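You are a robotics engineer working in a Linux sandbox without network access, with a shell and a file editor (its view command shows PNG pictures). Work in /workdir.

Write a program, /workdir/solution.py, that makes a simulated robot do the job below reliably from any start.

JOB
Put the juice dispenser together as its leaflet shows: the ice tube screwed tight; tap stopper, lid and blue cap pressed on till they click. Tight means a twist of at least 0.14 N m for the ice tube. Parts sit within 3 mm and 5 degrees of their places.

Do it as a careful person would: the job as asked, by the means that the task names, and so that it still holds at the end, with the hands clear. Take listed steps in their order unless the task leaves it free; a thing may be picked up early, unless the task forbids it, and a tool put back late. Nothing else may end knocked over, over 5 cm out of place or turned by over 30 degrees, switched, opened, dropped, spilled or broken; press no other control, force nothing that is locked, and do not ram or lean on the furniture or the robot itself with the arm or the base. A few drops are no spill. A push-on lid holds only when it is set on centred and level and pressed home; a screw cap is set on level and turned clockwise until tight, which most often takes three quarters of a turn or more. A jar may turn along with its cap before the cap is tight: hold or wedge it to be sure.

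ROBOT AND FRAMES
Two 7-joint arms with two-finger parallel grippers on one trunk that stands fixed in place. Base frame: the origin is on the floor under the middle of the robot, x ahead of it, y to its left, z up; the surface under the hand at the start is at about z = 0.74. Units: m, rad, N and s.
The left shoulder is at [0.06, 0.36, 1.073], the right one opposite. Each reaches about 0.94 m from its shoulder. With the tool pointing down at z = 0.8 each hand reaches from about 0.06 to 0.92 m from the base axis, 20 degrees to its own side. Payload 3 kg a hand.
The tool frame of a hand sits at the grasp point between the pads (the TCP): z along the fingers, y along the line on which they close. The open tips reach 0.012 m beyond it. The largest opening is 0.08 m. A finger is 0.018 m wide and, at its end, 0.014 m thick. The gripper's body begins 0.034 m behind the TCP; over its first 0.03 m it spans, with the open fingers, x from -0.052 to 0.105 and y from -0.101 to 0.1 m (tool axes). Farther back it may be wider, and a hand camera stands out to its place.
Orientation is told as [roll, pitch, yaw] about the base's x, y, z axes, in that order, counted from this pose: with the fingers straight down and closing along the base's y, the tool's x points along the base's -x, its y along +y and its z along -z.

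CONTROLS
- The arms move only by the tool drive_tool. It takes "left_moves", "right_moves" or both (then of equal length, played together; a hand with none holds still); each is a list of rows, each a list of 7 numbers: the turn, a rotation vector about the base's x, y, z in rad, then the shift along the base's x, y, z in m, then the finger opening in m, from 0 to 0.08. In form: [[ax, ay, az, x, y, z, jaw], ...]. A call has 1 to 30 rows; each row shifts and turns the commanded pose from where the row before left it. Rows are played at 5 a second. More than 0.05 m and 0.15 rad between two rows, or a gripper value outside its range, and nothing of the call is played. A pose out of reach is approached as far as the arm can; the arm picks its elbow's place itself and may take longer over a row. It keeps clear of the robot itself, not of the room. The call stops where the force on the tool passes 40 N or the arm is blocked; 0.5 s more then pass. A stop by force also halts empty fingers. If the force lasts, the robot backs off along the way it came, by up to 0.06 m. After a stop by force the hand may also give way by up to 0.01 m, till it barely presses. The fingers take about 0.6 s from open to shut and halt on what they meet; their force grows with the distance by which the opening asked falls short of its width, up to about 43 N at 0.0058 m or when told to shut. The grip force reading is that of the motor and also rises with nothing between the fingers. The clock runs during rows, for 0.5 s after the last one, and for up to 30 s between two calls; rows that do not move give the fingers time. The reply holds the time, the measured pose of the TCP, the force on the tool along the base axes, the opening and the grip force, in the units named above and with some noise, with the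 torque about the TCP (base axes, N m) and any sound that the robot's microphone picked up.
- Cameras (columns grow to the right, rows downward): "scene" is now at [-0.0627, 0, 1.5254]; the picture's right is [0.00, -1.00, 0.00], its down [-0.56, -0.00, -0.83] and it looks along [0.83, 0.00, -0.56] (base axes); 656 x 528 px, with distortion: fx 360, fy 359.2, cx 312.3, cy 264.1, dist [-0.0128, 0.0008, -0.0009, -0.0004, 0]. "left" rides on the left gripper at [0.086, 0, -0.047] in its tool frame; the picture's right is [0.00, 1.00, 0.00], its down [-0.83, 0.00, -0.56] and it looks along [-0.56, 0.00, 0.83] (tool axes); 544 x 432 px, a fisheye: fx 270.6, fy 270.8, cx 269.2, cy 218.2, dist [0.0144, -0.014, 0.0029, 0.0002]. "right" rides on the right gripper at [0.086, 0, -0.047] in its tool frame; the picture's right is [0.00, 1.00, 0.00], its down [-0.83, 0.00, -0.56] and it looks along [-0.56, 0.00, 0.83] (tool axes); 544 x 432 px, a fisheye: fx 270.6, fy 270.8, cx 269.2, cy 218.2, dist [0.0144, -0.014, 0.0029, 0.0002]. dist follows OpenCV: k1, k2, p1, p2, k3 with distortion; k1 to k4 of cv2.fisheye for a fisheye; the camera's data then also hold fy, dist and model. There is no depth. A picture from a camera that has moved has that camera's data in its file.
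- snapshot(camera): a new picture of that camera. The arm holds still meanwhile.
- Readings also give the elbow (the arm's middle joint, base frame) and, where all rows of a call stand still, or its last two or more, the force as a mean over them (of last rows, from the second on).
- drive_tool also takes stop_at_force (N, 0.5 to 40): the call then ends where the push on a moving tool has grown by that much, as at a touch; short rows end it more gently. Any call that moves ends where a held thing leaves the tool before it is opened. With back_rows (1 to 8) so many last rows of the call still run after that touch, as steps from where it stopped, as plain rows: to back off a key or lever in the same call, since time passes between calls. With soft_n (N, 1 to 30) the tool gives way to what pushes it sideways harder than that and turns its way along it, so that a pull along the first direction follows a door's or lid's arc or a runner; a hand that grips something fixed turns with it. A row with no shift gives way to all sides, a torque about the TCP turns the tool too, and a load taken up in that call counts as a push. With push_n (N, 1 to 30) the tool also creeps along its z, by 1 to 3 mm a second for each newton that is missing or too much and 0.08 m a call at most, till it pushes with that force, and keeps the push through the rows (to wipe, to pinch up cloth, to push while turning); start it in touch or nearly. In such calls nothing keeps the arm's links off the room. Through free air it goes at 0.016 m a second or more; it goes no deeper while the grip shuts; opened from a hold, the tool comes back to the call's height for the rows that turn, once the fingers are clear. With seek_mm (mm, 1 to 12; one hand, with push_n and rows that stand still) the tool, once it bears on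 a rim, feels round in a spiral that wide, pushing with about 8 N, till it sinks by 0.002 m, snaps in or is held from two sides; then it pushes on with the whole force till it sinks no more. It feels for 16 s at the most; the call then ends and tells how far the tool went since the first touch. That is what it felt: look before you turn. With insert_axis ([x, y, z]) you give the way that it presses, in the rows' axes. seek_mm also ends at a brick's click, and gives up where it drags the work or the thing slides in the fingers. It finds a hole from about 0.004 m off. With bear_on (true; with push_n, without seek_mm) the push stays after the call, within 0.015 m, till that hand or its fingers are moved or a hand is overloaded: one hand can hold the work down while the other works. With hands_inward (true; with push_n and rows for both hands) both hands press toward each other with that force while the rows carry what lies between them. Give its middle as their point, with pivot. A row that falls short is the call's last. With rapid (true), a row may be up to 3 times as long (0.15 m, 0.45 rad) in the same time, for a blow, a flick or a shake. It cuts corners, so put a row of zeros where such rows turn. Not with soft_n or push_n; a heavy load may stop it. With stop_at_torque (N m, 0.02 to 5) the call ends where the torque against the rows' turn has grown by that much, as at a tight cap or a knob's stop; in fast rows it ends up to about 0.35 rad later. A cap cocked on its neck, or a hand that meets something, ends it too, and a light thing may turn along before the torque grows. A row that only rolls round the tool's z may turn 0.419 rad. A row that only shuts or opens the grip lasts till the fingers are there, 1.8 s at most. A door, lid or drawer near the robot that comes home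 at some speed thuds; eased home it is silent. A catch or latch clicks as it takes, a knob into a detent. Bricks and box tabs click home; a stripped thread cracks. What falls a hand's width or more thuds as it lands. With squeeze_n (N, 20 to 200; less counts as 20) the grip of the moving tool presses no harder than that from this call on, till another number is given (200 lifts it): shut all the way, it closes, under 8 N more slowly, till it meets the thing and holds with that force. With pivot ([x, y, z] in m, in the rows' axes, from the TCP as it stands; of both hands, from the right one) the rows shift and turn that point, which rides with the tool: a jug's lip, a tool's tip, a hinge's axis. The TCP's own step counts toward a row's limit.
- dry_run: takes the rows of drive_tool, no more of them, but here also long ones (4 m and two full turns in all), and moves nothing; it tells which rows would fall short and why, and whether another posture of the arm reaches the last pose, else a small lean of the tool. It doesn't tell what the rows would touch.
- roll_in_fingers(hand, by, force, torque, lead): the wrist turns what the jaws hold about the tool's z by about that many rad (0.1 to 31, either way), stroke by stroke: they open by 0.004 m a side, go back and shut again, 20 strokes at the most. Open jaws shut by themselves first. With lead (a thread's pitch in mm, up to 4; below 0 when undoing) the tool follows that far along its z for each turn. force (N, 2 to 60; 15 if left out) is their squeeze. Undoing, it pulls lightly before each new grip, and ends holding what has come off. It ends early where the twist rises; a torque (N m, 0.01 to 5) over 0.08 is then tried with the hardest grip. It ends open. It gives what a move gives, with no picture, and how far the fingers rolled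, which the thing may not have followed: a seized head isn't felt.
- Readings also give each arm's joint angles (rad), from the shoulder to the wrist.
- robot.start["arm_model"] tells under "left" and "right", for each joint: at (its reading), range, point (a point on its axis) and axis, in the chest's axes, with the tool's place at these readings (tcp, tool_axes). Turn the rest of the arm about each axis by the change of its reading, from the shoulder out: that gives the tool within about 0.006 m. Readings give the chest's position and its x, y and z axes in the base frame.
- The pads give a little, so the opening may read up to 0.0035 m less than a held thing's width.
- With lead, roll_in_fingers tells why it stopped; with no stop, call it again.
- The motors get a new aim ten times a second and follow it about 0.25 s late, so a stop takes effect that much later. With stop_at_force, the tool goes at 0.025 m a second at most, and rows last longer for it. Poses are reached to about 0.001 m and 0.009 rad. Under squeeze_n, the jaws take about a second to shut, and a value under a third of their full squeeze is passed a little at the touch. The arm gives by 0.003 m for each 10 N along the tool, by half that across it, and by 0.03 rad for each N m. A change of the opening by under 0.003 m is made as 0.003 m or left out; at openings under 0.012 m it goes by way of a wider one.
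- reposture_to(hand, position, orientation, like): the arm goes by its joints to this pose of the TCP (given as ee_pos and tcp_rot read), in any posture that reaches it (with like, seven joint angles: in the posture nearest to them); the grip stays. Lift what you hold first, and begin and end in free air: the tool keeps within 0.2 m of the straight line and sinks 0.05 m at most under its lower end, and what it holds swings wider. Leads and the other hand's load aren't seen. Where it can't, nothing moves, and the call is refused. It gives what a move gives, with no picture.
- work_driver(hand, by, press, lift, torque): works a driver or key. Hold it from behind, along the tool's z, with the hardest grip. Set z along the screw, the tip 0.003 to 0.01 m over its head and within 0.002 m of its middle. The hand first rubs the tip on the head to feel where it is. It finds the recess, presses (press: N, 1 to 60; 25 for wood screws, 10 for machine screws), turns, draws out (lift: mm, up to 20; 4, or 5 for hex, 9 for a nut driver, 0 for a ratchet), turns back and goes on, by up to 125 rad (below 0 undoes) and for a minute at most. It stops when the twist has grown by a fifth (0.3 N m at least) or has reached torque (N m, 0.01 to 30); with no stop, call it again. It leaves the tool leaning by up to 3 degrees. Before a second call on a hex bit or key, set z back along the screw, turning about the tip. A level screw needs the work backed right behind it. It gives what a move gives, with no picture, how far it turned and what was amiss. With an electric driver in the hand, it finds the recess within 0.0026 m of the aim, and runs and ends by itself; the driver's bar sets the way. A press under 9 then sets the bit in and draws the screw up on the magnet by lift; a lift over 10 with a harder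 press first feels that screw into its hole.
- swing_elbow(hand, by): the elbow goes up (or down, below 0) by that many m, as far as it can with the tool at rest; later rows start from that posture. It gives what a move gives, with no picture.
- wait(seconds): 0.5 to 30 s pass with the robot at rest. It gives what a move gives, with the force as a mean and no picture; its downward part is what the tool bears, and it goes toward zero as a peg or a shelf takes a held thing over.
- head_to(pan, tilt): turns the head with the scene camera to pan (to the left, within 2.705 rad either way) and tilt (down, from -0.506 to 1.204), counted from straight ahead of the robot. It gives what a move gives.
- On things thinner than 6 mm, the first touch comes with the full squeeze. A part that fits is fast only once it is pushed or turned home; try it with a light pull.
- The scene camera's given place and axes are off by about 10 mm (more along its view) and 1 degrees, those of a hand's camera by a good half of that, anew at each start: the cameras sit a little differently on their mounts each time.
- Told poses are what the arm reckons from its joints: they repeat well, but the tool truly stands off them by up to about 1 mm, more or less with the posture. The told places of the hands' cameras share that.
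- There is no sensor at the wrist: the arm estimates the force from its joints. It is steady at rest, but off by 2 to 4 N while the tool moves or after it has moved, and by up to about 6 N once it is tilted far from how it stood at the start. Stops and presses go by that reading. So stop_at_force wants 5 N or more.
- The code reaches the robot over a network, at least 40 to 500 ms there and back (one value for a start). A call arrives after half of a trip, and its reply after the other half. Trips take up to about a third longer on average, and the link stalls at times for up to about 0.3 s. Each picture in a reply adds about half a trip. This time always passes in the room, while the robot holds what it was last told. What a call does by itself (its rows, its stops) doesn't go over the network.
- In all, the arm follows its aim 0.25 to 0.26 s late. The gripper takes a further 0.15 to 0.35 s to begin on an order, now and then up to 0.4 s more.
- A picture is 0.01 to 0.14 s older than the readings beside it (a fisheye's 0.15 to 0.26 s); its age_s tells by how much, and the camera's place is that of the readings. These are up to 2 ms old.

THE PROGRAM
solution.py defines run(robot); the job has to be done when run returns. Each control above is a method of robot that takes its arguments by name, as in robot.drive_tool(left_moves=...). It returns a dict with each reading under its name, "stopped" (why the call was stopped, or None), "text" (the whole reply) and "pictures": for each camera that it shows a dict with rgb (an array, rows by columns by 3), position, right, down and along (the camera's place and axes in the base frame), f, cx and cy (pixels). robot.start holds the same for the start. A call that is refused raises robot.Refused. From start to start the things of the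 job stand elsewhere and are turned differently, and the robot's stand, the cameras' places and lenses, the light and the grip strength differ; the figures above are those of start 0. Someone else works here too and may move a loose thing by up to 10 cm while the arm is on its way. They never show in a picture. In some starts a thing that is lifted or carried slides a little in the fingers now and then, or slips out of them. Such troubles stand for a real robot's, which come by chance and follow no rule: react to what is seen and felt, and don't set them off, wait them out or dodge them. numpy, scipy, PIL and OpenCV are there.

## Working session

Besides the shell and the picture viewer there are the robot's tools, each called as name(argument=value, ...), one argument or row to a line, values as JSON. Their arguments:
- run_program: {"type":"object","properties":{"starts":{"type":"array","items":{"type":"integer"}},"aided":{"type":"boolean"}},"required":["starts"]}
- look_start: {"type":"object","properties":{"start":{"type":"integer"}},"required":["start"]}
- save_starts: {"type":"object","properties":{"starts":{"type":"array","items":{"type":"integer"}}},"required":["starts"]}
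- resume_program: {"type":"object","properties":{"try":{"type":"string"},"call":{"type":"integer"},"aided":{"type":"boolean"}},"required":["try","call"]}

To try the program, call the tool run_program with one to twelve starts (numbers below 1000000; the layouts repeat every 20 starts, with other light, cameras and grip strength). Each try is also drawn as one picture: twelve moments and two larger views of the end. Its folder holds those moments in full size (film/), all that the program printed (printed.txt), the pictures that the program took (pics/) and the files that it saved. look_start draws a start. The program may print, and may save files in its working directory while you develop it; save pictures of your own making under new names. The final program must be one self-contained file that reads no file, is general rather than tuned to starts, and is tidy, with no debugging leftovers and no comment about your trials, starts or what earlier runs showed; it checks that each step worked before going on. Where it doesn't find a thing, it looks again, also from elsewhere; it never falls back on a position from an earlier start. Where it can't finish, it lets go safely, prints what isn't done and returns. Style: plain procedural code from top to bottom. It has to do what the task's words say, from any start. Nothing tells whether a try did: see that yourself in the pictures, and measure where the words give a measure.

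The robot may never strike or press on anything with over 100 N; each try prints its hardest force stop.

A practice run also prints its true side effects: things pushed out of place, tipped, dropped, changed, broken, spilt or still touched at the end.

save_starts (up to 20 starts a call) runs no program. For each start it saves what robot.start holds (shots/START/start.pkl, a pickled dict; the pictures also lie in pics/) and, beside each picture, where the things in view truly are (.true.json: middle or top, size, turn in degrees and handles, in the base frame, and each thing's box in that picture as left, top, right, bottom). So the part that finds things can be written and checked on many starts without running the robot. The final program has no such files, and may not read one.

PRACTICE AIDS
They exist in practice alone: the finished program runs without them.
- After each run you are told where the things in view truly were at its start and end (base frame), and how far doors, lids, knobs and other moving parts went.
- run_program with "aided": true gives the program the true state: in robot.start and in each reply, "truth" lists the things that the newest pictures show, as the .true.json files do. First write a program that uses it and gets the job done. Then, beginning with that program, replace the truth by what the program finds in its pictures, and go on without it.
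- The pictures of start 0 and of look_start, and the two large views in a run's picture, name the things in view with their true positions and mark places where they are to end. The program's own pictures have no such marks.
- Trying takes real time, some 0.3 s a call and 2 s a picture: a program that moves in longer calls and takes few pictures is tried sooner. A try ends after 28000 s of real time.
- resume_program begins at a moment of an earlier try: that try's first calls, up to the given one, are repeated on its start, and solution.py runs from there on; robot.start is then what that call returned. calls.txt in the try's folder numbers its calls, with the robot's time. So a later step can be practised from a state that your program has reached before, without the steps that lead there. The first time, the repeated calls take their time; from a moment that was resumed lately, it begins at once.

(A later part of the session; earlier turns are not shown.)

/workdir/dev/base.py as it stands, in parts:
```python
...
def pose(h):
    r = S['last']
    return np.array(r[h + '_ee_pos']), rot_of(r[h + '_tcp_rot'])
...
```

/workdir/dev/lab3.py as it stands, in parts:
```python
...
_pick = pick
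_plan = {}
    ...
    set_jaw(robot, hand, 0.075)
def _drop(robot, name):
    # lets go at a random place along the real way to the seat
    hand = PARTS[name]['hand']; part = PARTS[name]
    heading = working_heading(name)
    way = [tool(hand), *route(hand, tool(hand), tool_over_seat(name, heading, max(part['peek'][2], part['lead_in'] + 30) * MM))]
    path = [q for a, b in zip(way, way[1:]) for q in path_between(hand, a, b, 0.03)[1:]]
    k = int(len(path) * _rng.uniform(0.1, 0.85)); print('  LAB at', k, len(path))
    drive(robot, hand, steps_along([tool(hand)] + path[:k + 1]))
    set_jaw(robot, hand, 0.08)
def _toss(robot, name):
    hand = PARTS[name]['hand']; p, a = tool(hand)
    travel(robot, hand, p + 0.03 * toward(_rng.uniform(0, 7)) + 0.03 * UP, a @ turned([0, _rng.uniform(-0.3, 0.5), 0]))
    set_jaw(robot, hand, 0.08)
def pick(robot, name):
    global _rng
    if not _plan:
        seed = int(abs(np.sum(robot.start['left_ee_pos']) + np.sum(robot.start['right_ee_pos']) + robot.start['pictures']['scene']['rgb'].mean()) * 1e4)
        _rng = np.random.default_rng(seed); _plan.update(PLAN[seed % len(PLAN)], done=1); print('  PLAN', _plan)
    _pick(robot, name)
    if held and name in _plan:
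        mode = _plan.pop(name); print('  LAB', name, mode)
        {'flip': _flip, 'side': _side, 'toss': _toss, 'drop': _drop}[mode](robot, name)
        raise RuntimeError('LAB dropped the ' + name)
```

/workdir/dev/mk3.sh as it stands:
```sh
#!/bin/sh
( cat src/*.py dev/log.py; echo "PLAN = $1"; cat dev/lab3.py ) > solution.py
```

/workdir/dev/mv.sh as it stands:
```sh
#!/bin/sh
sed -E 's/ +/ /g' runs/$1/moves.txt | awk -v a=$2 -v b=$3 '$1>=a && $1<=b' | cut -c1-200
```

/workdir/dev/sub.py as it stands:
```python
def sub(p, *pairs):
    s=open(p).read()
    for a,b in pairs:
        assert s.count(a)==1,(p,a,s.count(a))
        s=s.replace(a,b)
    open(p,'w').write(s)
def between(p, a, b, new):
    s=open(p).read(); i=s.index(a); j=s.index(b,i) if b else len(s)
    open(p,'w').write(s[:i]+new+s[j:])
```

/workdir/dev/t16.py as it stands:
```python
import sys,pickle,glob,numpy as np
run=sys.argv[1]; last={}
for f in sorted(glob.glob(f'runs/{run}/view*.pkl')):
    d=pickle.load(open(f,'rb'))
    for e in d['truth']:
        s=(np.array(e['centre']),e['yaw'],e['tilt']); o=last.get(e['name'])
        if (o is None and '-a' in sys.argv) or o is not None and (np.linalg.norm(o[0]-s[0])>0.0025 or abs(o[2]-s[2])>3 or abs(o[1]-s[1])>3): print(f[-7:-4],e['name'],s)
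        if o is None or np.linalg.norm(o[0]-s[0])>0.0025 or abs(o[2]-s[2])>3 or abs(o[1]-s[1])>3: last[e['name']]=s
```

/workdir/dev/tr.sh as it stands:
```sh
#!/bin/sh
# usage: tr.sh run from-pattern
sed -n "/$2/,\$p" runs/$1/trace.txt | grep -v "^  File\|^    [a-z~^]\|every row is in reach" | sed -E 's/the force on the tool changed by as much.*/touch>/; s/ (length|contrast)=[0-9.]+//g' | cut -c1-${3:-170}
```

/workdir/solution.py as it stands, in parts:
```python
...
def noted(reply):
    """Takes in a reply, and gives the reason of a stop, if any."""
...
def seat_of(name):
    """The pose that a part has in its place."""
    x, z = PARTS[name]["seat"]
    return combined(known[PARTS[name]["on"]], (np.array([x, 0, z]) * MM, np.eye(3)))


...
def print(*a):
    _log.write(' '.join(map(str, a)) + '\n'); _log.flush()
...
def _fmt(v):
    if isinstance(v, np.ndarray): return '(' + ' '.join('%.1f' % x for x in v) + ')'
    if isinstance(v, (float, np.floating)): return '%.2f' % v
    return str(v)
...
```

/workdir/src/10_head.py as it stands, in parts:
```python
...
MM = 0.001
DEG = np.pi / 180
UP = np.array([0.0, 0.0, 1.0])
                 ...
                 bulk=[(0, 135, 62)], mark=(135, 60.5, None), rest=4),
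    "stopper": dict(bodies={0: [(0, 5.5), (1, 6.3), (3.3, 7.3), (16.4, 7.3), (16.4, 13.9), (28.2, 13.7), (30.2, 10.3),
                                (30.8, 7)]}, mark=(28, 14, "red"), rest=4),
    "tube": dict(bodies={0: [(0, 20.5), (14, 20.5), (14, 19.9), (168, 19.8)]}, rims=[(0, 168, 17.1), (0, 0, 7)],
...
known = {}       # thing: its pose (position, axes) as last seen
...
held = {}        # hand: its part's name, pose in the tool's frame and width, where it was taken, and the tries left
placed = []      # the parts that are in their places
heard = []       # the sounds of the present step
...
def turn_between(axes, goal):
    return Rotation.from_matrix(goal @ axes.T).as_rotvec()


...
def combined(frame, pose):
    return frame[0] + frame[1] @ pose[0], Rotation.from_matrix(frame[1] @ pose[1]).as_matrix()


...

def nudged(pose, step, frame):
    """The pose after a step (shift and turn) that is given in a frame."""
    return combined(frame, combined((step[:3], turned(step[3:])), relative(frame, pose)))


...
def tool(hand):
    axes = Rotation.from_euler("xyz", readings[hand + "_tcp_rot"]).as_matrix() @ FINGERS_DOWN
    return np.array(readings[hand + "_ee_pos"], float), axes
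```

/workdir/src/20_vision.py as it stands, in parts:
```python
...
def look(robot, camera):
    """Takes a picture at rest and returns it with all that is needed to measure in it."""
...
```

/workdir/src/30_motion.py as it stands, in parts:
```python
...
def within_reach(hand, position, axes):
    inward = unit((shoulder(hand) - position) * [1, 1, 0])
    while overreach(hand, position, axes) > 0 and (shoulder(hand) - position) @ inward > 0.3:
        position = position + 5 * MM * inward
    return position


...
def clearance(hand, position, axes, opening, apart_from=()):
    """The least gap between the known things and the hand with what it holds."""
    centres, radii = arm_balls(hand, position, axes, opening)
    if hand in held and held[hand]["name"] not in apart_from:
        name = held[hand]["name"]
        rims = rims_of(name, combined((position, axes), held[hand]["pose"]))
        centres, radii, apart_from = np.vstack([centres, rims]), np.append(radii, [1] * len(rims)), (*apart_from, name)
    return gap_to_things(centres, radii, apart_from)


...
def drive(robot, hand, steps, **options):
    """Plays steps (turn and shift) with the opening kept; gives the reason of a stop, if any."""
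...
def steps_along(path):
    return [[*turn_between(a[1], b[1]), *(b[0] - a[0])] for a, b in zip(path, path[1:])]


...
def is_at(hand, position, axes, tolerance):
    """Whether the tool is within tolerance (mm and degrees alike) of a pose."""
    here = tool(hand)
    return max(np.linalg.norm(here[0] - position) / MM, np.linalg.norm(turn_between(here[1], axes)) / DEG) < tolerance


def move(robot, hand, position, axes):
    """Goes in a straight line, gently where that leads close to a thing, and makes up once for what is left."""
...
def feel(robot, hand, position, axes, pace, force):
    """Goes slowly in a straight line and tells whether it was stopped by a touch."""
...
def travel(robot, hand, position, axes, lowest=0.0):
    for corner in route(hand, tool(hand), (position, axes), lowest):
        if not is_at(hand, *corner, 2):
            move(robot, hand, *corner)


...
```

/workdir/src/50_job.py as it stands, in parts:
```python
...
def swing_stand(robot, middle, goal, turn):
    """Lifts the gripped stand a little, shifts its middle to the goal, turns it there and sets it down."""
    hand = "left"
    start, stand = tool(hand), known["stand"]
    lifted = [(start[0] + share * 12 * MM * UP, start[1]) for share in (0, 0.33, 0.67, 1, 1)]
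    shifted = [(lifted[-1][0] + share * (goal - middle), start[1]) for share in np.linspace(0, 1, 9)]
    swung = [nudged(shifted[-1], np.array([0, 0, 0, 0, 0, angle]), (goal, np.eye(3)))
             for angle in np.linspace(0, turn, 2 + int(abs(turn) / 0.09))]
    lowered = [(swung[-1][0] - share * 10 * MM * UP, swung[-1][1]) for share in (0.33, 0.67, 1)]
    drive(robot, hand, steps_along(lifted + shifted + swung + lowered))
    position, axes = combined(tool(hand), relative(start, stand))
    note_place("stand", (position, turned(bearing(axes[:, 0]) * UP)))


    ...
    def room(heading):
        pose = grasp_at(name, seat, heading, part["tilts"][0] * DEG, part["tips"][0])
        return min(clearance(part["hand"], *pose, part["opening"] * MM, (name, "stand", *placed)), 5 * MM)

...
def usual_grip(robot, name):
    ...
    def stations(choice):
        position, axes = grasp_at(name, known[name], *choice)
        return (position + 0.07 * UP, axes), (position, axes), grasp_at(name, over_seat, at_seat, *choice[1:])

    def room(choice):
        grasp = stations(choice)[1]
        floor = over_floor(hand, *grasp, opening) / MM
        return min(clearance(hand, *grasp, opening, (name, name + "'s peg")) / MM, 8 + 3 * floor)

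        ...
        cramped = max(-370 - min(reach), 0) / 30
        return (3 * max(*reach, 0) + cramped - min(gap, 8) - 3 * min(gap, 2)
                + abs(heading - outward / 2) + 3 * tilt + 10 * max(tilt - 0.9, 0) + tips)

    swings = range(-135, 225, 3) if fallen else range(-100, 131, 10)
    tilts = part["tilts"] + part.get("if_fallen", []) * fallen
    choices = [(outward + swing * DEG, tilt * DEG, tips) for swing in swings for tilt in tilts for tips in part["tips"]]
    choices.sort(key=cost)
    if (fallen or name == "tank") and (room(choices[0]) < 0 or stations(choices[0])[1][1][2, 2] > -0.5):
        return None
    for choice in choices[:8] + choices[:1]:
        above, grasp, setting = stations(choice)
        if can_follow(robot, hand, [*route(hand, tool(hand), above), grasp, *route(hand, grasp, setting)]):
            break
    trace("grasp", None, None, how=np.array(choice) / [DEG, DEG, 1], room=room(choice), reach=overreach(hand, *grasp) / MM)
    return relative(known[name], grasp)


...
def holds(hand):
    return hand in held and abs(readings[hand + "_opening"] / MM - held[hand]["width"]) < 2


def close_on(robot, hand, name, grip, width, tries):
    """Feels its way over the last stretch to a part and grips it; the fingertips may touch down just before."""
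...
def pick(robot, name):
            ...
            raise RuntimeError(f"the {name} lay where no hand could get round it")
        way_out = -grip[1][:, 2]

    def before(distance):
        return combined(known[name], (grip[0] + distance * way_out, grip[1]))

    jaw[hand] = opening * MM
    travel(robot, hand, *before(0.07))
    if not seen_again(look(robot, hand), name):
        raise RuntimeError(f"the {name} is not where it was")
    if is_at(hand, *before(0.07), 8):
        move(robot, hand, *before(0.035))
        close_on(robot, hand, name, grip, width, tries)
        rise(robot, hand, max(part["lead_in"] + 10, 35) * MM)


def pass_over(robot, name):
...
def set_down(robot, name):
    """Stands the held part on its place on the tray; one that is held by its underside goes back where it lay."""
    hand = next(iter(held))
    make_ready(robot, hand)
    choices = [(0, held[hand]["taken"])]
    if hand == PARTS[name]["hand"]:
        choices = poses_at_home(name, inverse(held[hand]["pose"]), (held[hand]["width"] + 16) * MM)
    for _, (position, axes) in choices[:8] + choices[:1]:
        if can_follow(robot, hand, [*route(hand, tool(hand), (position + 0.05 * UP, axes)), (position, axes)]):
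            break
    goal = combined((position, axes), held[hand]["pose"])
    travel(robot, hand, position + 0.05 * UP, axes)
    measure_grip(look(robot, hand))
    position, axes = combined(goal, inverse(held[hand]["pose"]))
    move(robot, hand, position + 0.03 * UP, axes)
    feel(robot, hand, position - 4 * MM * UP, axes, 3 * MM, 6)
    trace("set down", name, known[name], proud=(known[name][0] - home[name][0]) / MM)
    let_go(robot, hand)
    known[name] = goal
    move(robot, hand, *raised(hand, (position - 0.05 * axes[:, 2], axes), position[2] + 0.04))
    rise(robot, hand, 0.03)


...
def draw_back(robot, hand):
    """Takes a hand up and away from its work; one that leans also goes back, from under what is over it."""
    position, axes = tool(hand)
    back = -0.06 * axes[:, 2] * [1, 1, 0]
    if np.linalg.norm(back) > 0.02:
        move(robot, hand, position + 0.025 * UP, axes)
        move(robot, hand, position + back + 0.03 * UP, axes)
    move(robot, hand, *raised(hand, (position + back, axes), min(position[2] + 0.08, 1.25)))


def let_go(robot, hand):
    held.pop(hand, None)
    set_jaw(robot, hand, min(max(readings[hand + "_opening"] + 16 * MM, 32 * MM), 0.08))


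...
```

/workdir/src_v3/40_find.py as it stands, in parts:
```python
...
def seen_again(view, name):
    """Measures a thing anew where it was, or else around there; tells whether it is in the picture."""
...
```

```bash
cd /workdir && sh dev/mv.sh 032_start231 214 226 | cut -c1-120; python3 dev/t16.py 032_start231 | grep "ice tube (" | head -4; for r in 224 228; do grep -h "left the tool" runs/032_start$r/trace.txt | grep call | cut -c1-80; done; sh dev/mv.sh 032_start228 50 70 | cut -c1-120
```

```text
214 drive l t=417.4 (539.4 406.4 1013.9) rot(-0.1 0.1 5.2) open 61.6 grip 0 F(-0.4 -0.2 1.8) M[ 0.1 -0.3 0.04] q[ 0.19 -
215 drive l t=418.4 (539.2 406.4 968.9) rot(-0.1 0.0 5.6) open 61.6 grip 0 F(-0.3 0.4 1.4) M[0. 0.06 0.15] q[ 0.18 -0.05
218 drive l t=420.6 (539.6 405.3 933.5) rot(0.4 -0.3 5.5) open 61.6 grip 0 F(-1.3 -0.4 0.0) M[-0.03 -0.25 0.15] q[ 0.19 
219 drive l t=422.6 (538.8 406.4 898.9) rot(-0.1 0.2 5.5) open 61.6 grip 0 F(-0.1 -0.8 1.8) M[ 0.22 -0.05 0.13] q[ 0.18 
220 drive l t=424.3 (538.7 406.5 898.8) rot(0.0 0.2 5.5) open 39.8 grip 41 F(-0.2 -1.0 1.8) M[ 0.23 -0.04 0.13] q[ 0.18 
221 drive l t=425.3 (538.3 406.3 933.4) rot(0.0 0.2 5.5) open 39.8 grip 41 F(0.1 -0.2 -0.2) M[-0.04 -0.15 0.02] q[ 0.18 
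222 drive l t=427.6 (538.4 406.5 1143.6) rot(0.0 0.3 5.5) open 39.8 grip 41 F(-1.2 -0.3 -1.5) M[ 0.17 -0.17 -0.13] q[ 0.
223 drive l t=429.5 (499.3 253.3 1153.1) rot(-0.3 -0.1 1.4) open 0.0 grip 32 F(1.0 0.7 0.9) M[-0.09 0.06 0.04] q[ 0.32 -
225 drive l t=432.2 (499.4 253.4 1153.1) rot(-0.3 -0.1 1.4) open 32.0 grip 0 F(1.0 0.6 0.6) M[-0.01 0.12 0.02] q[ 0.32 -
226 drive l t=433.2 (499.4 253.5 1233.5) rot(-0.3 -0.1 1.4) open 32.0 grip 0 F(-0.1 1.6 -0.5) M[-0.23 -0.12 -0.1 ] q[ 0.
039 ice tube (array([0.508, 0.286, 0.824]), -99.0, 0)
    <call 97 drive_tool t=170.6: stopped in row 2 (right hand): the held thing l
    <call 232 drive_tool t=481.9: stopped in row 2 (right hand): the held thing 
    <call 51 drive_tool t=88.0: stopped in row 7 (right hand): the held thing le
50 drive r t=85.7 (605.6 -86.1 805.7) rot(-0.1 -32.7 -3.6) open 57.1 grip 19 F(0.2 1.4 0.0) M[-0.11 0.07 -0.17] q[ 1.13 
51 drive r t=88.0 (567.6 102.1 845.0) rot(-0.2 -32.8 12.3) open 51.3 grip 0 F(0.0 1.6 -0.3) M[-0.07 -0.12 -0.11] q[ 1.14
53 drive r t=90.9 (567.7 102.1 845.3) rot(-0.1 -32.8 12.2) open 32.0 grip 0 F(0.0 1.4 -0.3) M[-0.06 -0.12 -0.1 ] q[ 1.14
54 drive r t=91.8 (567.4 101.9 869.2) rot(-0.2 -32.8 12.3) open 32.0 grip 0 F(2.0 0.5 -0.5) M[0.11 0.08 0.08] q[ 1.13 0.
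55 drive r t=92.8 (536.3 95.5 875.7) rot(-0.1 -32.8 12.3) open 32.0 grip 0 F(0.9 0.8 0.6) M[-0.01 0.14 -0.04] q[ 1.24 0.
56 drive r t=93.8 (535.9 95.3 925.7) rot(-0.1 -32.7 12.2) open 32.0 grip 0 F(0.7 0.5 -0.6) M[-0.08 -0.14 -0.04] q[ 1.23 
57 drive r t=94.9 (536.2 95.0 979.8) rot(-0.2 -32.7 12.2) open 32.0 grip 0 F(-0.7 -0.5 -1.3) M[ 0.24 -0.28 0.09] q[ 1.21
58 drive r t=97.6 (551.8 104.6 980.4) rot(0.1 14.8 -9.9) open 32.0 grip 0 F(0.5 -0.2 0.4) M[ 0.13 -0.04 -0.01] q[ 0.82 0
61 drive r t=102.0 (545.4 62.0 979.9) rot(0.0 5.2 60.2) open 32.0 grip 0 F(0.6 0.6 0.7) M[0.06 0.01 0.03] q[ 0.74 0.42 -
64 drive r t=126.7 (578.5 102.4 868.6) rot(-0.3 15.0 -10.3) open 32.0 grip 0 F(-0.2 -0.3 1.5) M[-0.05 -0.18 -0.01] q[ 0.
67 drive r t=131.2 (561.9 107.1 868.6) rot(0.2 5.0 59.9) open 32.0 grip 0 F(-1.2 2.8 -0.5) M[-0.34 -0.18 0.01] q[ 0.77 0
```

```bash
cd /workdir && python3 - <<'EOF'
exec(open('dev/sub.py').read())
sub('src/10_head.py', ("""    "stopper": dict(bodies={0: [(0, 5.5), (1, 6.3), (3.3, 7.3), (16.4, 7.3), (16.4, 13.9), (28.2, 13.7), (30.2, 10.3),
                                (30.8, 7)]}, mark=(28, 14, "red"), rest=4),""",
"""    "stopper": dict(bodies={0: [(0, 4.7), (1.9, 6.3), (3.7, 6.7), (16.8, 7), (16.8, 13.9), (28.1, 13.7), (30.2, 10.4),
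                                (30.8, 7)]}, mark=(28, 14, "red"), rest=4),"""),
("""placed = []      # the parts""", """in_vain = []     # the poses at which a tool failed to take or leave a part
placed = []      # the parts"""))
sub('src/30_motion.py', ('''    """The least gap between the known things and the hand with what it holds."""
''', '''    """The least gap between the known things and the hand with what it holds; none where it has failed before."""
    if any(are_close((position, axes), pose, 8, 25) for pose in in_vain):
        return -5 * MM
'''),
('''    here = tool(hand)
    return max(np.linalg.norm(here[0] - position) / MM, np.linalg.norm(turn_between(here[1], axes)) / DEG) < tolerance
''', '''    return are_close(tool(hand), (position, axes), tolerance, tolerance)
'''))
sub('src/10_head.py', ('''def nudged(''', '''def are_close(pose, other, millimetres, degrees):
    return (np.linalg.norm(pose[0] - other[0]) < millimetres * MM
            and np.linalg.norm(turn_between(pose[1], other[1])) < degrees * DEG)


def nudged('''))
sub('src/50_job.py', ('''    lowered = [(swung[-1][0] - share * 10 * MM * UP, swung[-1][1]) for share in (0.33, 0.67, 1)]
    drive(robot, hand, steps_along(lifted + shifted + swung + lowered))
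''', '''    if not drive(robot, hand, steps_along(lifted + shifted + swung)):
        feel(robot, hand, swung[-1][0] - 12 * MM * UP, swung[-1][1], 3 * MM, 10)
'''),
('''    if (fallen or name == "tank") and (room(choices[0]) < 0 or stations(choices[0])[1][1][2, 2] > -0.5):
''', '''    if room(choices[0]) < -2 or stations(choices[0])[1][1][2, 2] > -0.5:
'''),
('''    if not seen_again(look(robot, hand), name):
        raise RuntimeError(f"the {name} is not where it was")
    if is_at(hand, *before(0.07), 8):
        move(robot, hand, *before(0.035))
        close_on(robot, hand, name, grip, width, tries)
''', '''    if not seen_again(look(robot, hand), name):
        raise RuntimeError(f"the {name} is not where it was")
    if is_at(hand, *before(0.07), 8):
        in_vain.append(before(0))
        move(robot, hand, *before(0.035))
        close_on(robot, hand, name, grip, width, tries)
        in_vain.pop()
'''),
('''    goal = combined((position, axes), held[hand]["pose"])
    travel(robot, hand, position + 0.05 * UP, axes)
''', '''    goal = combined((position, axes), held[hand]["pose"])
    in_vain.append((position, axes))
    travel(robot, hand, position + 0.05 * UP, axes)
'''),
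('''    let_go(robot, hand)
    known[name] = goal
''', '''    in_vain.pop()
    let_go(robot, hand)
    known[name] = goal
'''),
('''        move(robot, hand, position + 0.025 * UP, axes)
        move(robot, hand, position + back + 0.03 * UP, axes)
''', '''        for place in (position + 0.025 * UP, position + back + 0.03 * UP):
            move(robot, hand, within_reach(hand, place, axes), axes)
'''))
EOF
grep -n "within_reach" src/50_job.py
```

```text
337:        travel(robot, hand, within_reach(hand, position, axes), axes)
403:            move(robot, hand, within_reach(hand, place, axes), axes)
```

```bash
cd /workdir && python3 - <<'EOF'
exec(open('dev/sub.py').read())
sub('src/50_job.py', ('''        for place in (position + 0.025 * UP, position + back + 0.03 * UP):
            move(robot, hand, within_reach(hand, place, axes), axes)
''', '''        move(robot, hand, position + 0.025 * UP, axes)
        move(robot, hand, position + back + 0.03 * UP, axes)
'''))
between('dev/lab3.py', 'def _drop(', 'def _toss(', '''_drive = drive
_left = {}
_LEN = dict(cup=0.33, grid=0.42, tank=0.6, stopper=0.5, tube=0.68, lid=0.68, cap=0.7)
def drive(robot, hand, steps, **options):
    name = held[hand]['name'] if hand in held else None
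    if name in _left and len(steps):
        cum = np.cumsum(np.linalg.norm(np.array(steps)[:, 3:], axis=1))
        if cum[-1] > _left[name]:
            k = int(np.argmax(cum > _left.pop(name))); print('  LAB lets go of', name, 'row', k, 'of', len(steps))
            rows = [[*map(float, s), 0.0 if i < max(k - 1, 0) else 0.08] for i, s in enumerate(list(steps[:k + 2]) + [np.zeros(6)] * 2)]
            noted(robot.drive_tool(**{hand + '_moves': rows[-30:]}))
            print('  LAB at', _fmt(tool(hand)[0] / MM), 'seat', _fmt(seat_of(name)[0] / MM))
            return 'LAB left the tool'
        _left[name] -= cum[-1]
    return _drive(robot, hand, steps, **options)
''')
sub('dev/lab3.py', ("""    _pick(robot, name)
""", """    if _plan.get(name) in ('drop', 'late'):
        _left[name] = _LEN[name] * _rng.uniform(0.05 if _plan.pop(name) == 'drop' else 0.55, 1)
    _pick(robot, name)
"""), (", 'drop': _drop}", "}"))
EOF
sh dev/mk3.sh "[dict(tube='late',lid='drop',cap='drop'), dict(stopper='drop',lid='late',cap='late'), dict(cup='drop',grid='drop',tank='drop',tube='drop')]"; python3 -m py_compile solution.py
```

```text
(no output)
```

run_program(
  starts=[232,233,234,235,236,237,238,239,240],
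  aided=true,
)

```text
start 232: the program ran to its end; ended at 746 s after 335 calls; force stops 0; side effects: none; picture: runs/033_start232/film.png
truly, at the start (base frame, m): dispenser stand middle [0.507, 0.165, 0.808], turned 169.0 degrees; drip cup middle [0.357, -0.045, 0.754], turned -88.0 degrees; drip grid middle [0.362, -0.14, 0.773], turned -88.0 degrees; dispenser tank middle [0.448, 0.466, 0.811], turned -87.0 degrees; tap stopper middle [0.429, -0.103, 0.759], turned -88.0 degrees; ice tube middle [0.517, 0.349, 0.828], turned -87.0 degrees; dispenser lid middle [0.516, -0.057, 0.759], turned -88.0 degrees; ice tube cap middle [0.481, -0.181, 0.753], turned -88.0 degrees; dispenser leaflet middle [0.754, 0.196, 0.873], turned -95.0 degrees; dispenser parts tray middle [0.449, -0.107, 0.754], turned -88.0 degrees; ripe mango bottle middle [0.535, -0.51, 0.814], turned -40.0 degrees
truly, at the end (base frame, m): dispenser stand middle [0.497, 0.152, 0.808], turned -76.0 degrees; drip cup middle [0.437, 0.139, 0.762], turned -36.0 degrees; drip grid middle [0.437, 0.139, 0.771], turned -13.0 degrees; dispenser tank middle [0.509, 0.156, 0.912], turned -78.0 degrees; tap stopper middle [0.437, 0.14, 0.882], turned -60.0 degrees; ice tube middle [0.532, 0.161, 0.934], turned -86.0 degrees; dispenser lid middle [0.532, 0.161, 0.986], turned -80.0 degrees; ice tube cap middle [0.532, 0.161, 1.016], turned -87.0 degrees; ripe mango bottle middle [0.535, -0.51, 0.814], turned -40.0 degrees; dispenser tank tray middle [0.428, 0.425, 0.747], turned -87.0 degrees; green mango bottle middle [0.535, -0.595, 0.814], turned -15.0 degrees; green mango bottle middle [0.695, -0.51, 0.814], turned 10.0 degrees; mango milk bottle middle [0.535, -0.68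, 0.814], turned 60.0 degrees
Trouble: the fingers did not close on the cup
Trouble: the cup is not where it was
Trouble: the right hand was stopped: LAB left the tool
Trouble: the right hand was stopped: LAB left the tool
The dispenser is put together.

start 233: the program ran to its end; ended at 729 s after 312 calls; force stops 0; side effects: none; picture: runs/033_start233/film.png
truly, at the start (base frame, m): dispenser stand middle [0.57, 0.211, 0.808], turned -95.0 degrees; drip cup middle [0.459, -0.013, 0.754], turned -94.0 degrees; drip grid middle [0.454, -0.108, 0.773], turned -94.0 degrees; dispenser tank middle [0.562, 0.562, 0.811], turned -86.0 degrees; tap stopper middle [0.524, -0.078, 0.759], turned -94.0 degrees; ice tube middle [0.633, 0.447, 0.828], turned -86.0 degrees; dispenser lid middle [0.615, -0.041, 0.759], turned -94.0 degrees; ice tube cap middle [0.569, -0.161, 0.753], turned -94.0 degrees; ripe mango bottle middle [0.635, -0.46, 0.814], turned -40.0 degrees; dispenser parts tray middle [0.544, -0.084, 0.754], turned -94.0 degrees; dispenser leaflet middle [0.859, 0.205, 0.873], turned -84.0 degrees; green mango bottle middle [0.635, -0.545, 0.814], turned -15.0 degrees; green mango bottle middle [0.795, -0.46, 0.814], turned 10.0 degrees; dispenser tank tray middle [0.543, 0.521, 0.747], turned -86.0 degrees; mango milk bottle middle [0.795, -0.545, 0.814], turned 35.0 degrees
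truly, at the end (base frame, m): dispenser stand middle [0.56, 0.213, 0.808], turned -72.0 degrees; drip cup middle [0.502, 0.194, 0.762], turned -66.0 degrees; drip grid middle [0.502, 0.194, 0.771], turned -48.0 degrees; dispenser tank middle [0.572, 0.217, 0.912], turned -72.0 degrees; tap stopper middle [0.502, 0.194, 0.882], turned 148.0 degrees; ice tube middle [0.594, 0.224, 0.934], turned -95.0 degrees; dispenser lid middle [0.594, 0.224, 0.986], turned -66.0 degrees; ice tube cap middle [0.594, 0.224, 1.016], turned -128.0 degrees; ripe mango bottle middle [0.635, -0.46, 0.814], turned -40.0 degrees; dispenser tank tray middle [0.543, 0.521, 0.747], turned -86.0 degrees; green mango bottle middle [0.635, -0.545, 0.814], turned -15.0 degrees
Trouble: the right hand was stopped: LAB left the tool
Trouble: the right hand was stopped: LAB left the tool
The dispenser is put together.

start 234: the program ran to its end; ended at 1554 s after 461 calls; force stops 0; side effects: none; picture: runs/033_start234/film.png
truly, at the start (base frame, m): dispenser stand middle [0.409, 0.215, 0.808], turned 41.0 degrees; drip cup middle [0.355, 0.015, 0.754], turned -90.0 degrees; drip grid middle [0.357, -0.08, 0.773], turned -90.0 degrees; dispenser tank middle [0.467, 0.52, 0.811], turned -90.0 degrees; tap stopper middle [0.425, -0.045, 0.759], turned -90.0 degrees; ice tube middle [0.53, 0.4, 0.828], turned -90.0 degrees; dispenser lid middle [0.513, -0.002, 0.759], turned -90.0 degrees; ice tube cap middle [0.475, -0.125, 0.753], turned -90.0 degrees; dispenser tank tray middle [0.445, 0.48, 0.747], turned -90.0 degrees; dispenser leaflet middle [0.742, 0.268, 0.873], turned -83.0 degrees; green mango bottle middle [0.695, -0.46, 0.814], turned 10.0 degrees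; ripe mango bottle middle [0.535, -0.46, 0.814], turned -40.0 degrees; dispenser parts tray middle [0.445, -0.05, 0.754], turned -90.0 degrees
truly, at the end (base frame, m): dispenser stand middle [0.397, 0.213, 0.808], turned -67.0 degrees; drip cup middle [0.341, 0.19, 0.762], turned -15.0 degrees; drip grid middle [0.341, 0.19, 0.771], turned -77.0 degrees; dispenser tank middle [0.439, 0.666, 0.792], turned 164.0 degrees; tap stopper middle [0.425, -0.045, 0.759], turned -89.0 degrees; ice tube middle [0.53, 0.4, 0.828], turned -90.0 degrees; dispenser lid middle [0.513, -0.002, 0.759], turned -90.0 degrees; ice tube cap middle [0.475, -0.125, 0.753], turned -90.0 degrees; ripe mango bottle middle [0.535, -0.46, 0.814], turned -40.0 degrees; green mango bottle middle [0.535, -0.545, 0.814], turned -15.0 degrees; dispenser tank tray middle [0.445, 0.48, 0.747], turned -90.0 degrees; mango milk bottle middle [0.535, -0.63, 0.814], turned 60.0 degrees; green mango bottle middle [0.695, -0.46, 0.814], turned 10.0 degrees; mango milk bottle middle [0.695, -0.545, 0.814], turned 35.0 degrees
 stopped: LAB left the tool
Trouble: the grid lay where no hand could get round it
Trouble: the grid lay where no hand could get round it
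Trouble: the grid lay where no hand could get round it
Trouble: the hand touched something on its way to the grid
Trouble: the grid lay where no hand could get round it
Trouble: the left hand was stopped: LAB left the tool
Trouble: the tank is nowhere to be seen
Trouble: the tank is not where it was
Trouble: the tank is nowhere to be seen
Trouble: the tank is nowhere to be seen
Trouble: the tank is nowhere to be seen
Not done: tank, stopper, tube, lid, cap.

start 235: the program ran to its end; ended at 807 s after 342 calls; force stops 0; side effects: none; picture: runs/033_start235/film.png
truly, at the start (base frame, m): dispenser stand middle [0.528, 0.205, 0.808], turned -129.0 degrees; drip cup middle [0.402, 0.009, 0.754], turned -92.0 degrees; drip grid middle [0.4, -0.086, 0.773], turned -92.0 degrees; dispenser tank middle [0.489, 0.539, 0.811], turned -88.0 degrees; tap stopper middle [0.469, -0.054, 0.759], turned -92.0 degrees; ice tube middle [0.557, 0.422, 0.828], turned -88.0 degrees; dispenser lid middle [0.559, -0.014, 0.759], turned -92.0 degrees; ice tube cap middle [0.516, -0.136, 0.753], turned -92.0 degrees; dispenser parts tray middle [0.489, -0.059, 0.754], turned -92.0 degrees; dispenser leaflet middle [0.799, 0.185, 0.873], turned -90.0 degrees; ripe mango bottle middle [0.585, -0.46, 0.814], turned -40.0 degrees; green mango bottle middle [0.745, -0.46, 0.814], turned 10.0 degrees
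truly, at the end (base frame, m): dispenser stand middle [0.516, 0.213, 0.808], turned -76.0 degrees; drip cup middle [0.457, 0.198, 0.762], turned -96.0 degrees; drip grid middle [0.457, 0.198, 0.771], turned -102.0 degrees; dispenser tank middle [0.529, 0.216, 0.912], turned -77.0 degrees; tap stopper middle [0.457, 0.2, 0.882], turned -95.0 degrees; ice tube middle [0.551, 0.222, 0.934], turned -96.0 degrees; dispenser lid middle [0.551, 0.222, 0.986], turned -57.0 degrees; ice tube cap middle [0.551, 0.222, 1.016], turned -87.0 degrees; ripe mango bottle middle [0.585, -0.46, 0.814], turned -40.0 degrees; dispenser tank tray middle [0.468, 0.499, 0.747], turned -88.0 degrees; green mango bottle middle [0.585, -0.545, 0.814], turned -15.0 degrees; mango milk bottle middle [0.585, -0.63, 0.814], turned 60.0 degrees
Trouble: the right hand was stopped: LAB left the tool
Trouble: the right hand was stopped: LAB left the tool
Trouble: the left hand was stopped: LAB left the tool
Trouble: the left hand was stopped: LAB left the tool
The dispenser is put together.

start 236: the program ran to its end; ended at 868 s after 306 calls; force stops 0; side effects: none; picture: runs/033_start236/film.png
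truly, at the start (base frame, m): dispenser stand middle [0.498, 0.131, 0.808], turned 65.0 degrees; drip cup middle [0.407, -0.089, 0.754], turned -90.0 degrees; drip grid middle [0.409, -0.184, 0.773], turned -90.0 degrees; dispenser tank middle [0.497, 0.436, 0.811], turned -90.0 degrees; tap stopper middle [0.477, -0.149, 0.759], turned -90.0 degrees; ice tube middle [0.56, 0.316, 0.828], turned -90.0 degrees; dispenser lid middle [0.565, -0.106, 0.759], turned -90.0 degrees; ice tube cap middle [0.527, -0.229, 0.753], turned -90.0 degrees; dispenser parts tray middle [0.497, -0.154, 0.754], turned -90.0 degrees; dispenser leaflet middle [0.801, 0.078, 0.873], turned -95.0 degrees; ripe mango bottle middle [0.585, -0.56, 0.814], turned -40.0 degrees; dispenser tank tray middle [0.475, 0.396, 0.747], turned -90.0 degrees
truly, at the end (base frame, m): dispenser stand middle [0.485, 0.12, 0.808], turned -60.0 degrees; drip cup middle [0.432, 0.09, 0.762], turned 165.0 degrees; drip grid middle [0.449, -0.095, 0.749], turned -63.0 degrees; dispenser tank middle [0.497, 0.436, 0.811], turned -90.0 degrees; tap stopper middle [0.477, -0.149, 0.759], turned -90.0 degrees; ice tube middle [0.56, 0.316, 0.828], turned -90.0 degrees; dispenser lid middle [0.565, -0.106, 0.759], turned -90.0 degrees; ice tube cap middle [0.527, -0.229, 0.753], turned -90.0 degrees; dispenser tank tray middle [0.475, 0.396, 0.747], turned -90.0 degrees; ripe mango bottle middle [0.585, -0.56, 0.814], turned -40.0 degrees; dispenser parts tray middle [0.497, -0.154, 0.754], turned -90.0 degrees; green mango bottle middle [0.585, -0.645, 0.814], turned -15.0 degrees
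Trouble: the right hand was stopped: LAB left the tool
Trouble: the right hand was stopped: LAB left the tool
Trouble: the grid lay where no hand could get round it
Trouble: the grid lay where no hand could get round it
Trouble: the grid lay where no hand could get round it
Trouble: the grid lay where no hand could get round it
Trouble: the grid lay where no hand could get round it
Trouble: the grid lay where no hand could get round it
Trouble: the grid lay where no hand could get round it
Not done: grid, tank, stopper, tube, lid, cap.

start 237: the program ran to its end; ended at 884 s after 324 calls; force stops 0; side effects: none; picture: runs/033_start237/film.png
truly, at the start (base frame, m): dispenser stand middle [0.575, 0.114, 0.808], turned 163.0 degrees; drip cup middle [0.45, -0.117, 0.754], turned -89.0 degrees; drip grid middle [0.454, -0.212, 0.773], turned -89.0 degrees; dispenser tank middle [0.559, 0.445, 0.811], turned -93.0 degrees; tap stopper middle [0.521, -0.175, 0.759], turned -89.0 degrees; ice tube middle [0.617, 0.322, 0.828], turned -93.0 degrees; dispenser lid middle [0.608, -0.13, 0.759], turned -89.0 degrees; ice tube cap middle [0.574, -0.254, 0.753], turned -89.0 degrees; dispenser leaflet middle [0.828, 0.038, 0.873], turned -86.0 degrees; dispenser tank tray middle [0.535, 0.406, 0.747], turned -93.0 degrees; ripe mango bottle middle [0.635, -0.56, 0.814], turned -40.0 degrees; dispenser parts tray middle [0.542, -0.18, 0.754], turned -89.0 degrees
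truly, at the end (base frame, m): dispenser stand middle [0.546, 0.106, 0.808], turned -77.0 degrees; drip cup middle [0.488, 0.092, 0.762], turned -46.0 degrees; drip grid middle [0.488, 0.092, 0.771], turned -19.0 degrees; dispenser tank middle [0.558, 0.108, 0.912], turned -78.0 degrees; tap stopper middle [0.486, 0.094, 0.882], turned -87.0 degrees; ice tube middle [0.581, 0.113, 0.934], turned -90.0 degrees; dispenser lid middle [0.593, 0.101, 1.017], turned -60.0 degrees; ice tube cap middle [0.574, -0.254, 0.753], turned -89.0 degrees; dispenser tank tray middle [0.535, 0.406, 0.747], turned -93.0 degrees; ripe mango bottle middle [0.635, -0.56, 0.814], turned -40.0 degrees; dispenser parts tray middle [0.542, -0.18, 0.754], turned -89.0 degrees
Trouble: the right hand was stopped: LAB left the tool
Trouble: the lid is nowhere to be seen
Trouble: the lid is not where it was
Trouble: the lid is nowhere to be seen
Trouble: the lid is not where it was
Trouble: the lid is nowhere to be seen
Not done: lid, cap.

start 238: the program ran to its end; ended at 500 s after 258 calls; force stops 0; side effects: none; picture: runs/033_start238/film.png
truly, at the start (base frame, m): dispenser stand middle [0.449, 0.167, 0.808], turned 110.0 degrees; drip cup middle [0.402, -0.011, 0.754], turned -89.0 degrees; drip grid middle [0.405, -0.106, 0.773], turned -89.0 degrees; dispenser tank middle [0.505, 0.465, 0.811], turned -93.0 degrees; tap stopper middle [0.473, -0.07, 0.759], turned -89.0 degrees; ice tube middle [0.563, 0.342, 0.828], turned -93.0 degrees; dispenser lid middle [0.56, -0.025, 0.759], turned -89.0 degrees; ice tube cap middle [0.524, -0.149, 0.753], turned -89.0 degrees; dispenser leaflet middle [0.786, 0.178, 0.873], turned -84.0 degrees; dispenser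 parts tray middle [0.493, -0.074, 0.754], turned -89.0 degrees; dispenser tank tray middle [0.482, 0.426, 0.747], turned -93.0 degrees; ripe mango bottle middle [0.585, -0.51, 0.814], turned -40.0 degrees
truly, at the end (base frame, m): dispenser stand middle [0.427, 0.175, 0.808], turned -64.0 degrees; drip cup middle [0.372, 0.149, 0.762], turned -39.0 degrees; drip grid middle [0.372, 0.149, 0.771], turned -20.0 degrees; dispenser tank middle [0.438, 0.181, 0.912], turned -65.0 degrees; tap stopper middle [0.371, 0.149, 0.882], turned -79.0 degrees; ice tube middle [0.459, 0.191, 0.934], turned -92.0 degrees; dispenser lid middle [0.459, 0.191, 0.986], turned -49.0 degrees; ice tube cap middle [0.459, 0.191, 1.016], turned -90.0 degrees; ripe mango bottle middle [0.585, -0.51, 0.814], turned -40.0 degrees; dispenser tank tray middle [0.482, 0.426, 0.747], turned -93.0 degrees; green mango bottle middle [0.585, -0.595, 0.814], turned -15.0 degrees
Trouble: the hand touched something on its way to the cup
The dispenser is put together.

start 239: the program ran to its end; ended at 1055 s after 383 calls; force stops 0; side effects: none; picture: runs/033_start239/film.png
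truly, at the start (base frame, m): dispenser stand middle [0.474, 0.158, 0.808], turned 140.0 degrees; drip cup middle [0.456, -0.04, 0.754], turned -89.0 degrees; drip grid middle [0.459, -0.135, 0.773], turned -89.0 degrees; dispenser tank middle [0.552, 0.511, 0.811], turned -90.0 degrees; tap stopper middle [0.526, -0.099, 0.759], turned -89.0 degrees; ice tube middle [0.615, 0.391, 0.828], turned -90.0 degrees; dispenser lid middle [0.614, -0.055, 0.759], turned -89.0 degrees; ice tube cap middle [0.577, -0.178, 0.753], turned -89.0 degrees; dispenser parts tray middle [0.546, -0.104, 0.754], turned -89.0 degrees; dispenser tank tray middle [0.53, 0.471, 0.747], turned -90.0 degrees; dispenser leaflet middle [0.838, 0.09, 0.873], turned -87.0 degrees; ripe mango bottle middle [0.635, -0.51, 0.814], turned -40.0 degrees
truly, at the end (base frame, m): dispenser stand middle [0.484, 0.167, 0.808], turned -63.0 degrees; drip cup middle [0.43, 0.138, 0.762], turned -60.0 degrees; drip grid middle [0.431, 0.138, 0.771], turned -30.0 degrees; dispenser tank middle [0.495, 0.174, 0.912], turned -64.0 degrees; tap stopper middle [0.429, 0.141, 0.882], turned -81.0 degrees; ice tube middle [0.516, 0.184, 0.934], turned -85.0 degrees; dispenser lid middle [0.611, 0.106, 0.755], turned 155.0 degrees; ice tube cap middle [0.577, -0.178, 0.753], turned -89.0 degrees; dispenser tank tray middle [0.53, 0.471, 0.747], turned -90.0 degrees; ripe mango bottle middle [0.635, -0.51, 0.814], turned -40.0 degrees; green mango bottle middle [0.635, -0.595, 0.814], turned -15.0 degrees
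ommanded pose is now the measured one
Trouble: the lid lay where no hand could get round it
Trouble: the lid lay where no hand could get round it
Trouble: the lid lay where no hand could get round it
Trouble: the lid lay where no hand could get round it
Trouble: the right hand was stopped: stopped in row 1 (right hand): the arm was blocked (forearm on something outside); the commanded pose is now the measured one
Trouble: the right hand was stopped: stopped in row 1 (right hand): the arm was blocked (forearm on something outside); the commanded pose is now the measured one
Not done: lid, cap.

start 240: the program ran to its end; ended at 608 s after 342 calls; force stops 0; side effects: none; picture: runs/033_start240/film.png
truly, at the start (base frame, m): dispenser stand middle [0.761, 0.157, 0.808], turned 82.0 degrees; drip cup middle [0.653, -0.084, 0.754], turned -92.0 degrees; drip grid middle [0.652, -0.179, 0.773], turned -92.0 degrees; dispenser tank middle [0.757, 0.461, 0.811], turned -91.0 degrees; tap stopper middle [0.721, -0.146, 0.759], turned -92.0 degrees; ice tube middle [0.818, 0.339, 0.828], turned -91.0 degrees; dispenser lid middle [0.81, -0.106, 0.759], turned -92.0 degrees; ice tube cap middle [0.768, -0.228, 0.753], turned -92.0 degrees; dispenser parts tray middle [0.74, -0.152, 0.754], turned -92.0 degrees
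truly, at the end (base frame, m): dispenser stand middle [0.664, 0.133, 0.808], turned -58.0 degrees; drip cup middle [0.613, 0.1, 0.762], turned -54.0 degrees; drip grid middle [0.614, 0.1, 0.771], turned -68.0 degrees; dispenser tank middle [0.675, 0.14, 0.912], turned -58.0 degrees; tap stopper middle [0.612, 0.101, 0.882], turned -68.0 degrees; ice tube middle [0.695, 0.152, 0.934], turned -90.0 degrees; dispenser lid middle [0.695, 0.152, 0.986], turned -41.0 degrees; ice tube cap middle [0.695, 0.152, 1.016], turned -128.0 degrees
Trouble: the lid did not go into its place
Trouble: the right hand was stopped: LAB left the tool
Trouble: the cap did not go into its place
Trouble: the cap did not go into its place
The dispenser is put together.
```

```bash
cd /workdir && sh dev/tr.sh 033_start236 "= grid" 150 | grep -v "is_there\|^\[view" | head -40; python3 dev/t16.py 033_start236 | grep "grid (" | tail -8; grep -c view runs/033_start236/trace.txt; ls runs/033_start236/view* | tail -1;  sh dev/tr.sh 033_start234 "= grid" 150 | grep -v "is_there\|^\[view" | head -64 | cut -c1-120
```

```text
  ===== grid 
  grasp  how=(-73.3 33.0 3.5) room=15.89 reach=-343.53
  shut  opening=56.80
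  LAB lets go of grid row 3 of 14
  LAB at (401.4 -95.2 832.1) seat (433.0 90.1 765.8)
Trouble: the right hand was stopped: LAB left the tool
  resting grid ERR(0.2 0.1 -0.5) share=0.85 lean=0.00
    <call 147 drive_tool t=328.6: stopped in row 12 (right hand): touch>
Trouble: the grid lay where no hand could get round it
  resting grid ERR(0.3 -0.1 -0.4) share=0.85 lean=0.00
    <call 170 drive_tool t=408.1: stopped in row 12 (right hand): touch>
Trouble: the grid lay where no hand could get round it
  resting grid ERR(0.4 0.3 -0.7) tilt 0.7/0 share=0.87 lean=0.68
    <call 193 drive_tool t=482.5: stopped in row 12 (right hand): touch>
Trouble: the grid lay where no hand could get round it
  resting grid ERR(0.5 -0.4 -0.3) share=0.86 lean=0.00
    <call 216 drive_tool t=556.6: stopped in row 12 (right hand): touch>
Trouble: the grid lay where no hand could get round it
  resting grid ERR(0.3 -0.1 -0.1) tilt 0.2/0 share=0.86 lean=0.23
    <call 239 drive_tool t=634.2: stopped in row 12 (right hand): touch>
Trouble: the grid lay where no hand could get round it
  resting grid ERR(-0.0 -0.1 -0.4) tilt 0.5/0 share=0.86 lean=0.55
    <call 261 drive_tool t=712.4: stopped in row 11 (right hand): touch>
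Trouble: the grid lay where no hand could get round it
  resting grid ERR(0.9 0.5 -0.7) tilt 0.7/0 share=0.86 lean=0.72
    <call 284 drive_tool t=793.2: stopped in row 12 (right hand): touch>
Trouble: the grid lay where no hand could get round it
  resting grid ERR(0.2 0.5 -0.8) tilt 0.7/0 share=0.84 lean=0.72
Not done: grid, tank, stopper, tube, lid, cap.
  END dispenser stand (485.0 120.0 808.0) yaw -60.0 tilt 0 [0.74, 0.877]
  END drip cup (432.0 90.0 762.0) yaw 165.0 tilt 0 [0.752, 0.772]
  END drip grid (449.0 -95.0 749.0) yaw -63.0 tilt 0 [0.744, 0.755]
  END dispenser tank (497.0 436.0 811.0) yaw -90.0 tilt 0 [0.744, 0.879]
  END tap stopper (477.0 -149.0 759.0) yaw -90.0 tilt 0 [0.744, 0.775]
  END ice tube (560.0 316.0 828.0) yaw -90.0 tilt 0 [0.744, 0.912]
  END dispenser lid (565.0 -106.0 759.0) yaw -90.0 tilt 0 [0.744, 0.774]
  END ice tube cap (527.0 -229.0 753.0) yaw -90.0 tilt 0 [0.744, 0.762]
023 drip grid (array([ 0.403, -0.121,  0.749]), -63.0, 0)
027 drip grid (array([ 0.445, -0.097,  0.749]), -64.0, 0)
031 drip grid (array([ 0.402, -0.122,  0.749]), -64.0, 0)
035 drip grid (array([ 0.444, -0.097,  0.749]), -64.0, 0)
039 drip grid (array([ 0.405, -0.12 ,  0.749]), -64.0, 0)
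043 drip grid (array([ 0.448, -0.095,  0.749]), -64.0, 0)
047 drip grid (array([ 0.405, -0.12 ,  0.749]), -64.0, 0)
051 drip grid (array([ 0.449, -0.095,  0.749]), -63.0, 0)
55
runs/033_start236/view054.pkl
  ===== grid 
  grasp  how=(-46.6 33.0 3.5) room=15.78 reach=-345.21
  shut  opening=57.10
  LAB lets go of grid row 4 of 10
  LAB at (317.1 69.4 838.7) seat (339.7 190.0 766.5)
Trouble: the right hand was stopped: LAB left the tool
  resting grid ERR(-0.0 0.3 0.1) tilt 0.7/0 share=0.81 lean=0.68
    <call 160 drive_tool t=382.0: stopped in row 12 (right hand): touch>
Trouble: the grid lay where no hand could get round it
  resting grid ERR(-0.9 0.4 -0.2) tilt 0.3/0 share=0.83 lean=0.27
    <call 183 drive_tool t=458.4: stopped in row 12 (right hand): touch>
Trouble: the grid lay where no hand could get round it
  resting grid ERR(-0.8 0.1 -0.2) share=0.82 lean=0.00
    <call 206 drive_tool t=533.6: stopped in row 12 (right hand): touch>
Trouble: the grid lay where no hand could get round it
  resting grid ERR(-0.4 0.9 0.5) tilt 3.2/0 share=0.86 lean=3.22
  grasp  how=(17.9 33.0 3.5) room=-0.93 reach=-347.15
    <call 231 drive_tool t=605.2: stopped in row 6 (right hand): touch>
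Trouble: the hand touched something on its way to the grid
  resting grid ERR(-0.2 0.7 -0.0) share=0.81 lean=0.00
    <call 253 drive_tool t=686.9: stopped in row 12 (right hand): touch>
Trouble: the grid lay where no hand could get round it
  resting grid ERR(-0.5 1.2 0.3) tilt 2.5/0 share=0.87 lean=2.50
  grasp  how=(39.8 33.0 3.5) room=1.22 reach=-406.78
  shut  opening=56.40
  grip grid ERR(-2.1 0.3 0.2) tilt 3.3/3 share=0.76 shift=(-0.0 0.6 -0.3) turn=(-0.3 -3.3 1.1)
  grip grid ERR(-2.4 0.4 0.5) tilt 2.1/4 share=0.75 shift=(0.6 -0.3 0.3) turn=(0.4 1.8 -0.2)
    <call 289 drive_tool t=778.5: stopped in row 7 (right hand): touch>
  lowered  touched=True proud=(0.1 0.4 1.3) heard=[]
  seat  off=(0.7 1.0 -0.6) turn=(0.2 -0.6 0.0)
  ===== tank 
  grasp  how=(10.4 0.0 110.0) room=59.03 reach=-300.85
  shut  opening=3.40
  LAB lets go of tank row 0 of 9
    <call 307 drive_tool t=804.9: heard: thud>
  LAB at (466.6 524.6 1057.8) seat (429.0 228.0 845.5)
Trouble: the left hand was stopped: LAB left the tool
Trouble: the tank is nowhere to be seen
  grasp  how=(4.4 0.0 110.0) room=100.00 reach=-298.70
  found tank ERR(-40.1 -107.6 210.3) yaw 26.4 tilt 0.0/93 score=0.36 share=0.37
Trouble: the tank is not where it was
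Trouble: the tank is nowhere to be seen
Trouble: the tank is nowhere to be seen
Trouble: the tank is nowhere to be seen
Not done: tank, stopper, tube, lid, cap.
  END dispenser stand (397.0 213.0 808.0) yaw -67.0 tilt 0 [0.74, 0.877]
  END drip cup (341.0 190.0 762.0) yaw -15.0 tilt 0 [0.752, 0.772]
  END drip grid (341.0 190.0 771.0) yaw -77.0 tilt 0 [0.766, 0.777]
  END dispenser tank (439.0 666.0 792.0) yaw 164.0 tilt 93 [0.688, 0.896]
  END tap stopper (425.0 -45.0 759.0) yaw -89.0 tilt 0 [0.744, 0.775]
  END ice tube (530.0 400.0 828.0) yaw -90.0 tilt 0 [0.744, 0.912]
  END dispenser lid (513.0 -2.0 759.0) yaw -90.0 tilt 0 [0.744, 0.774]
  END ice tube cap (475.0 -125.0 753.0) yaw -90.0 tilt 0 [0.744, 0.762]
```

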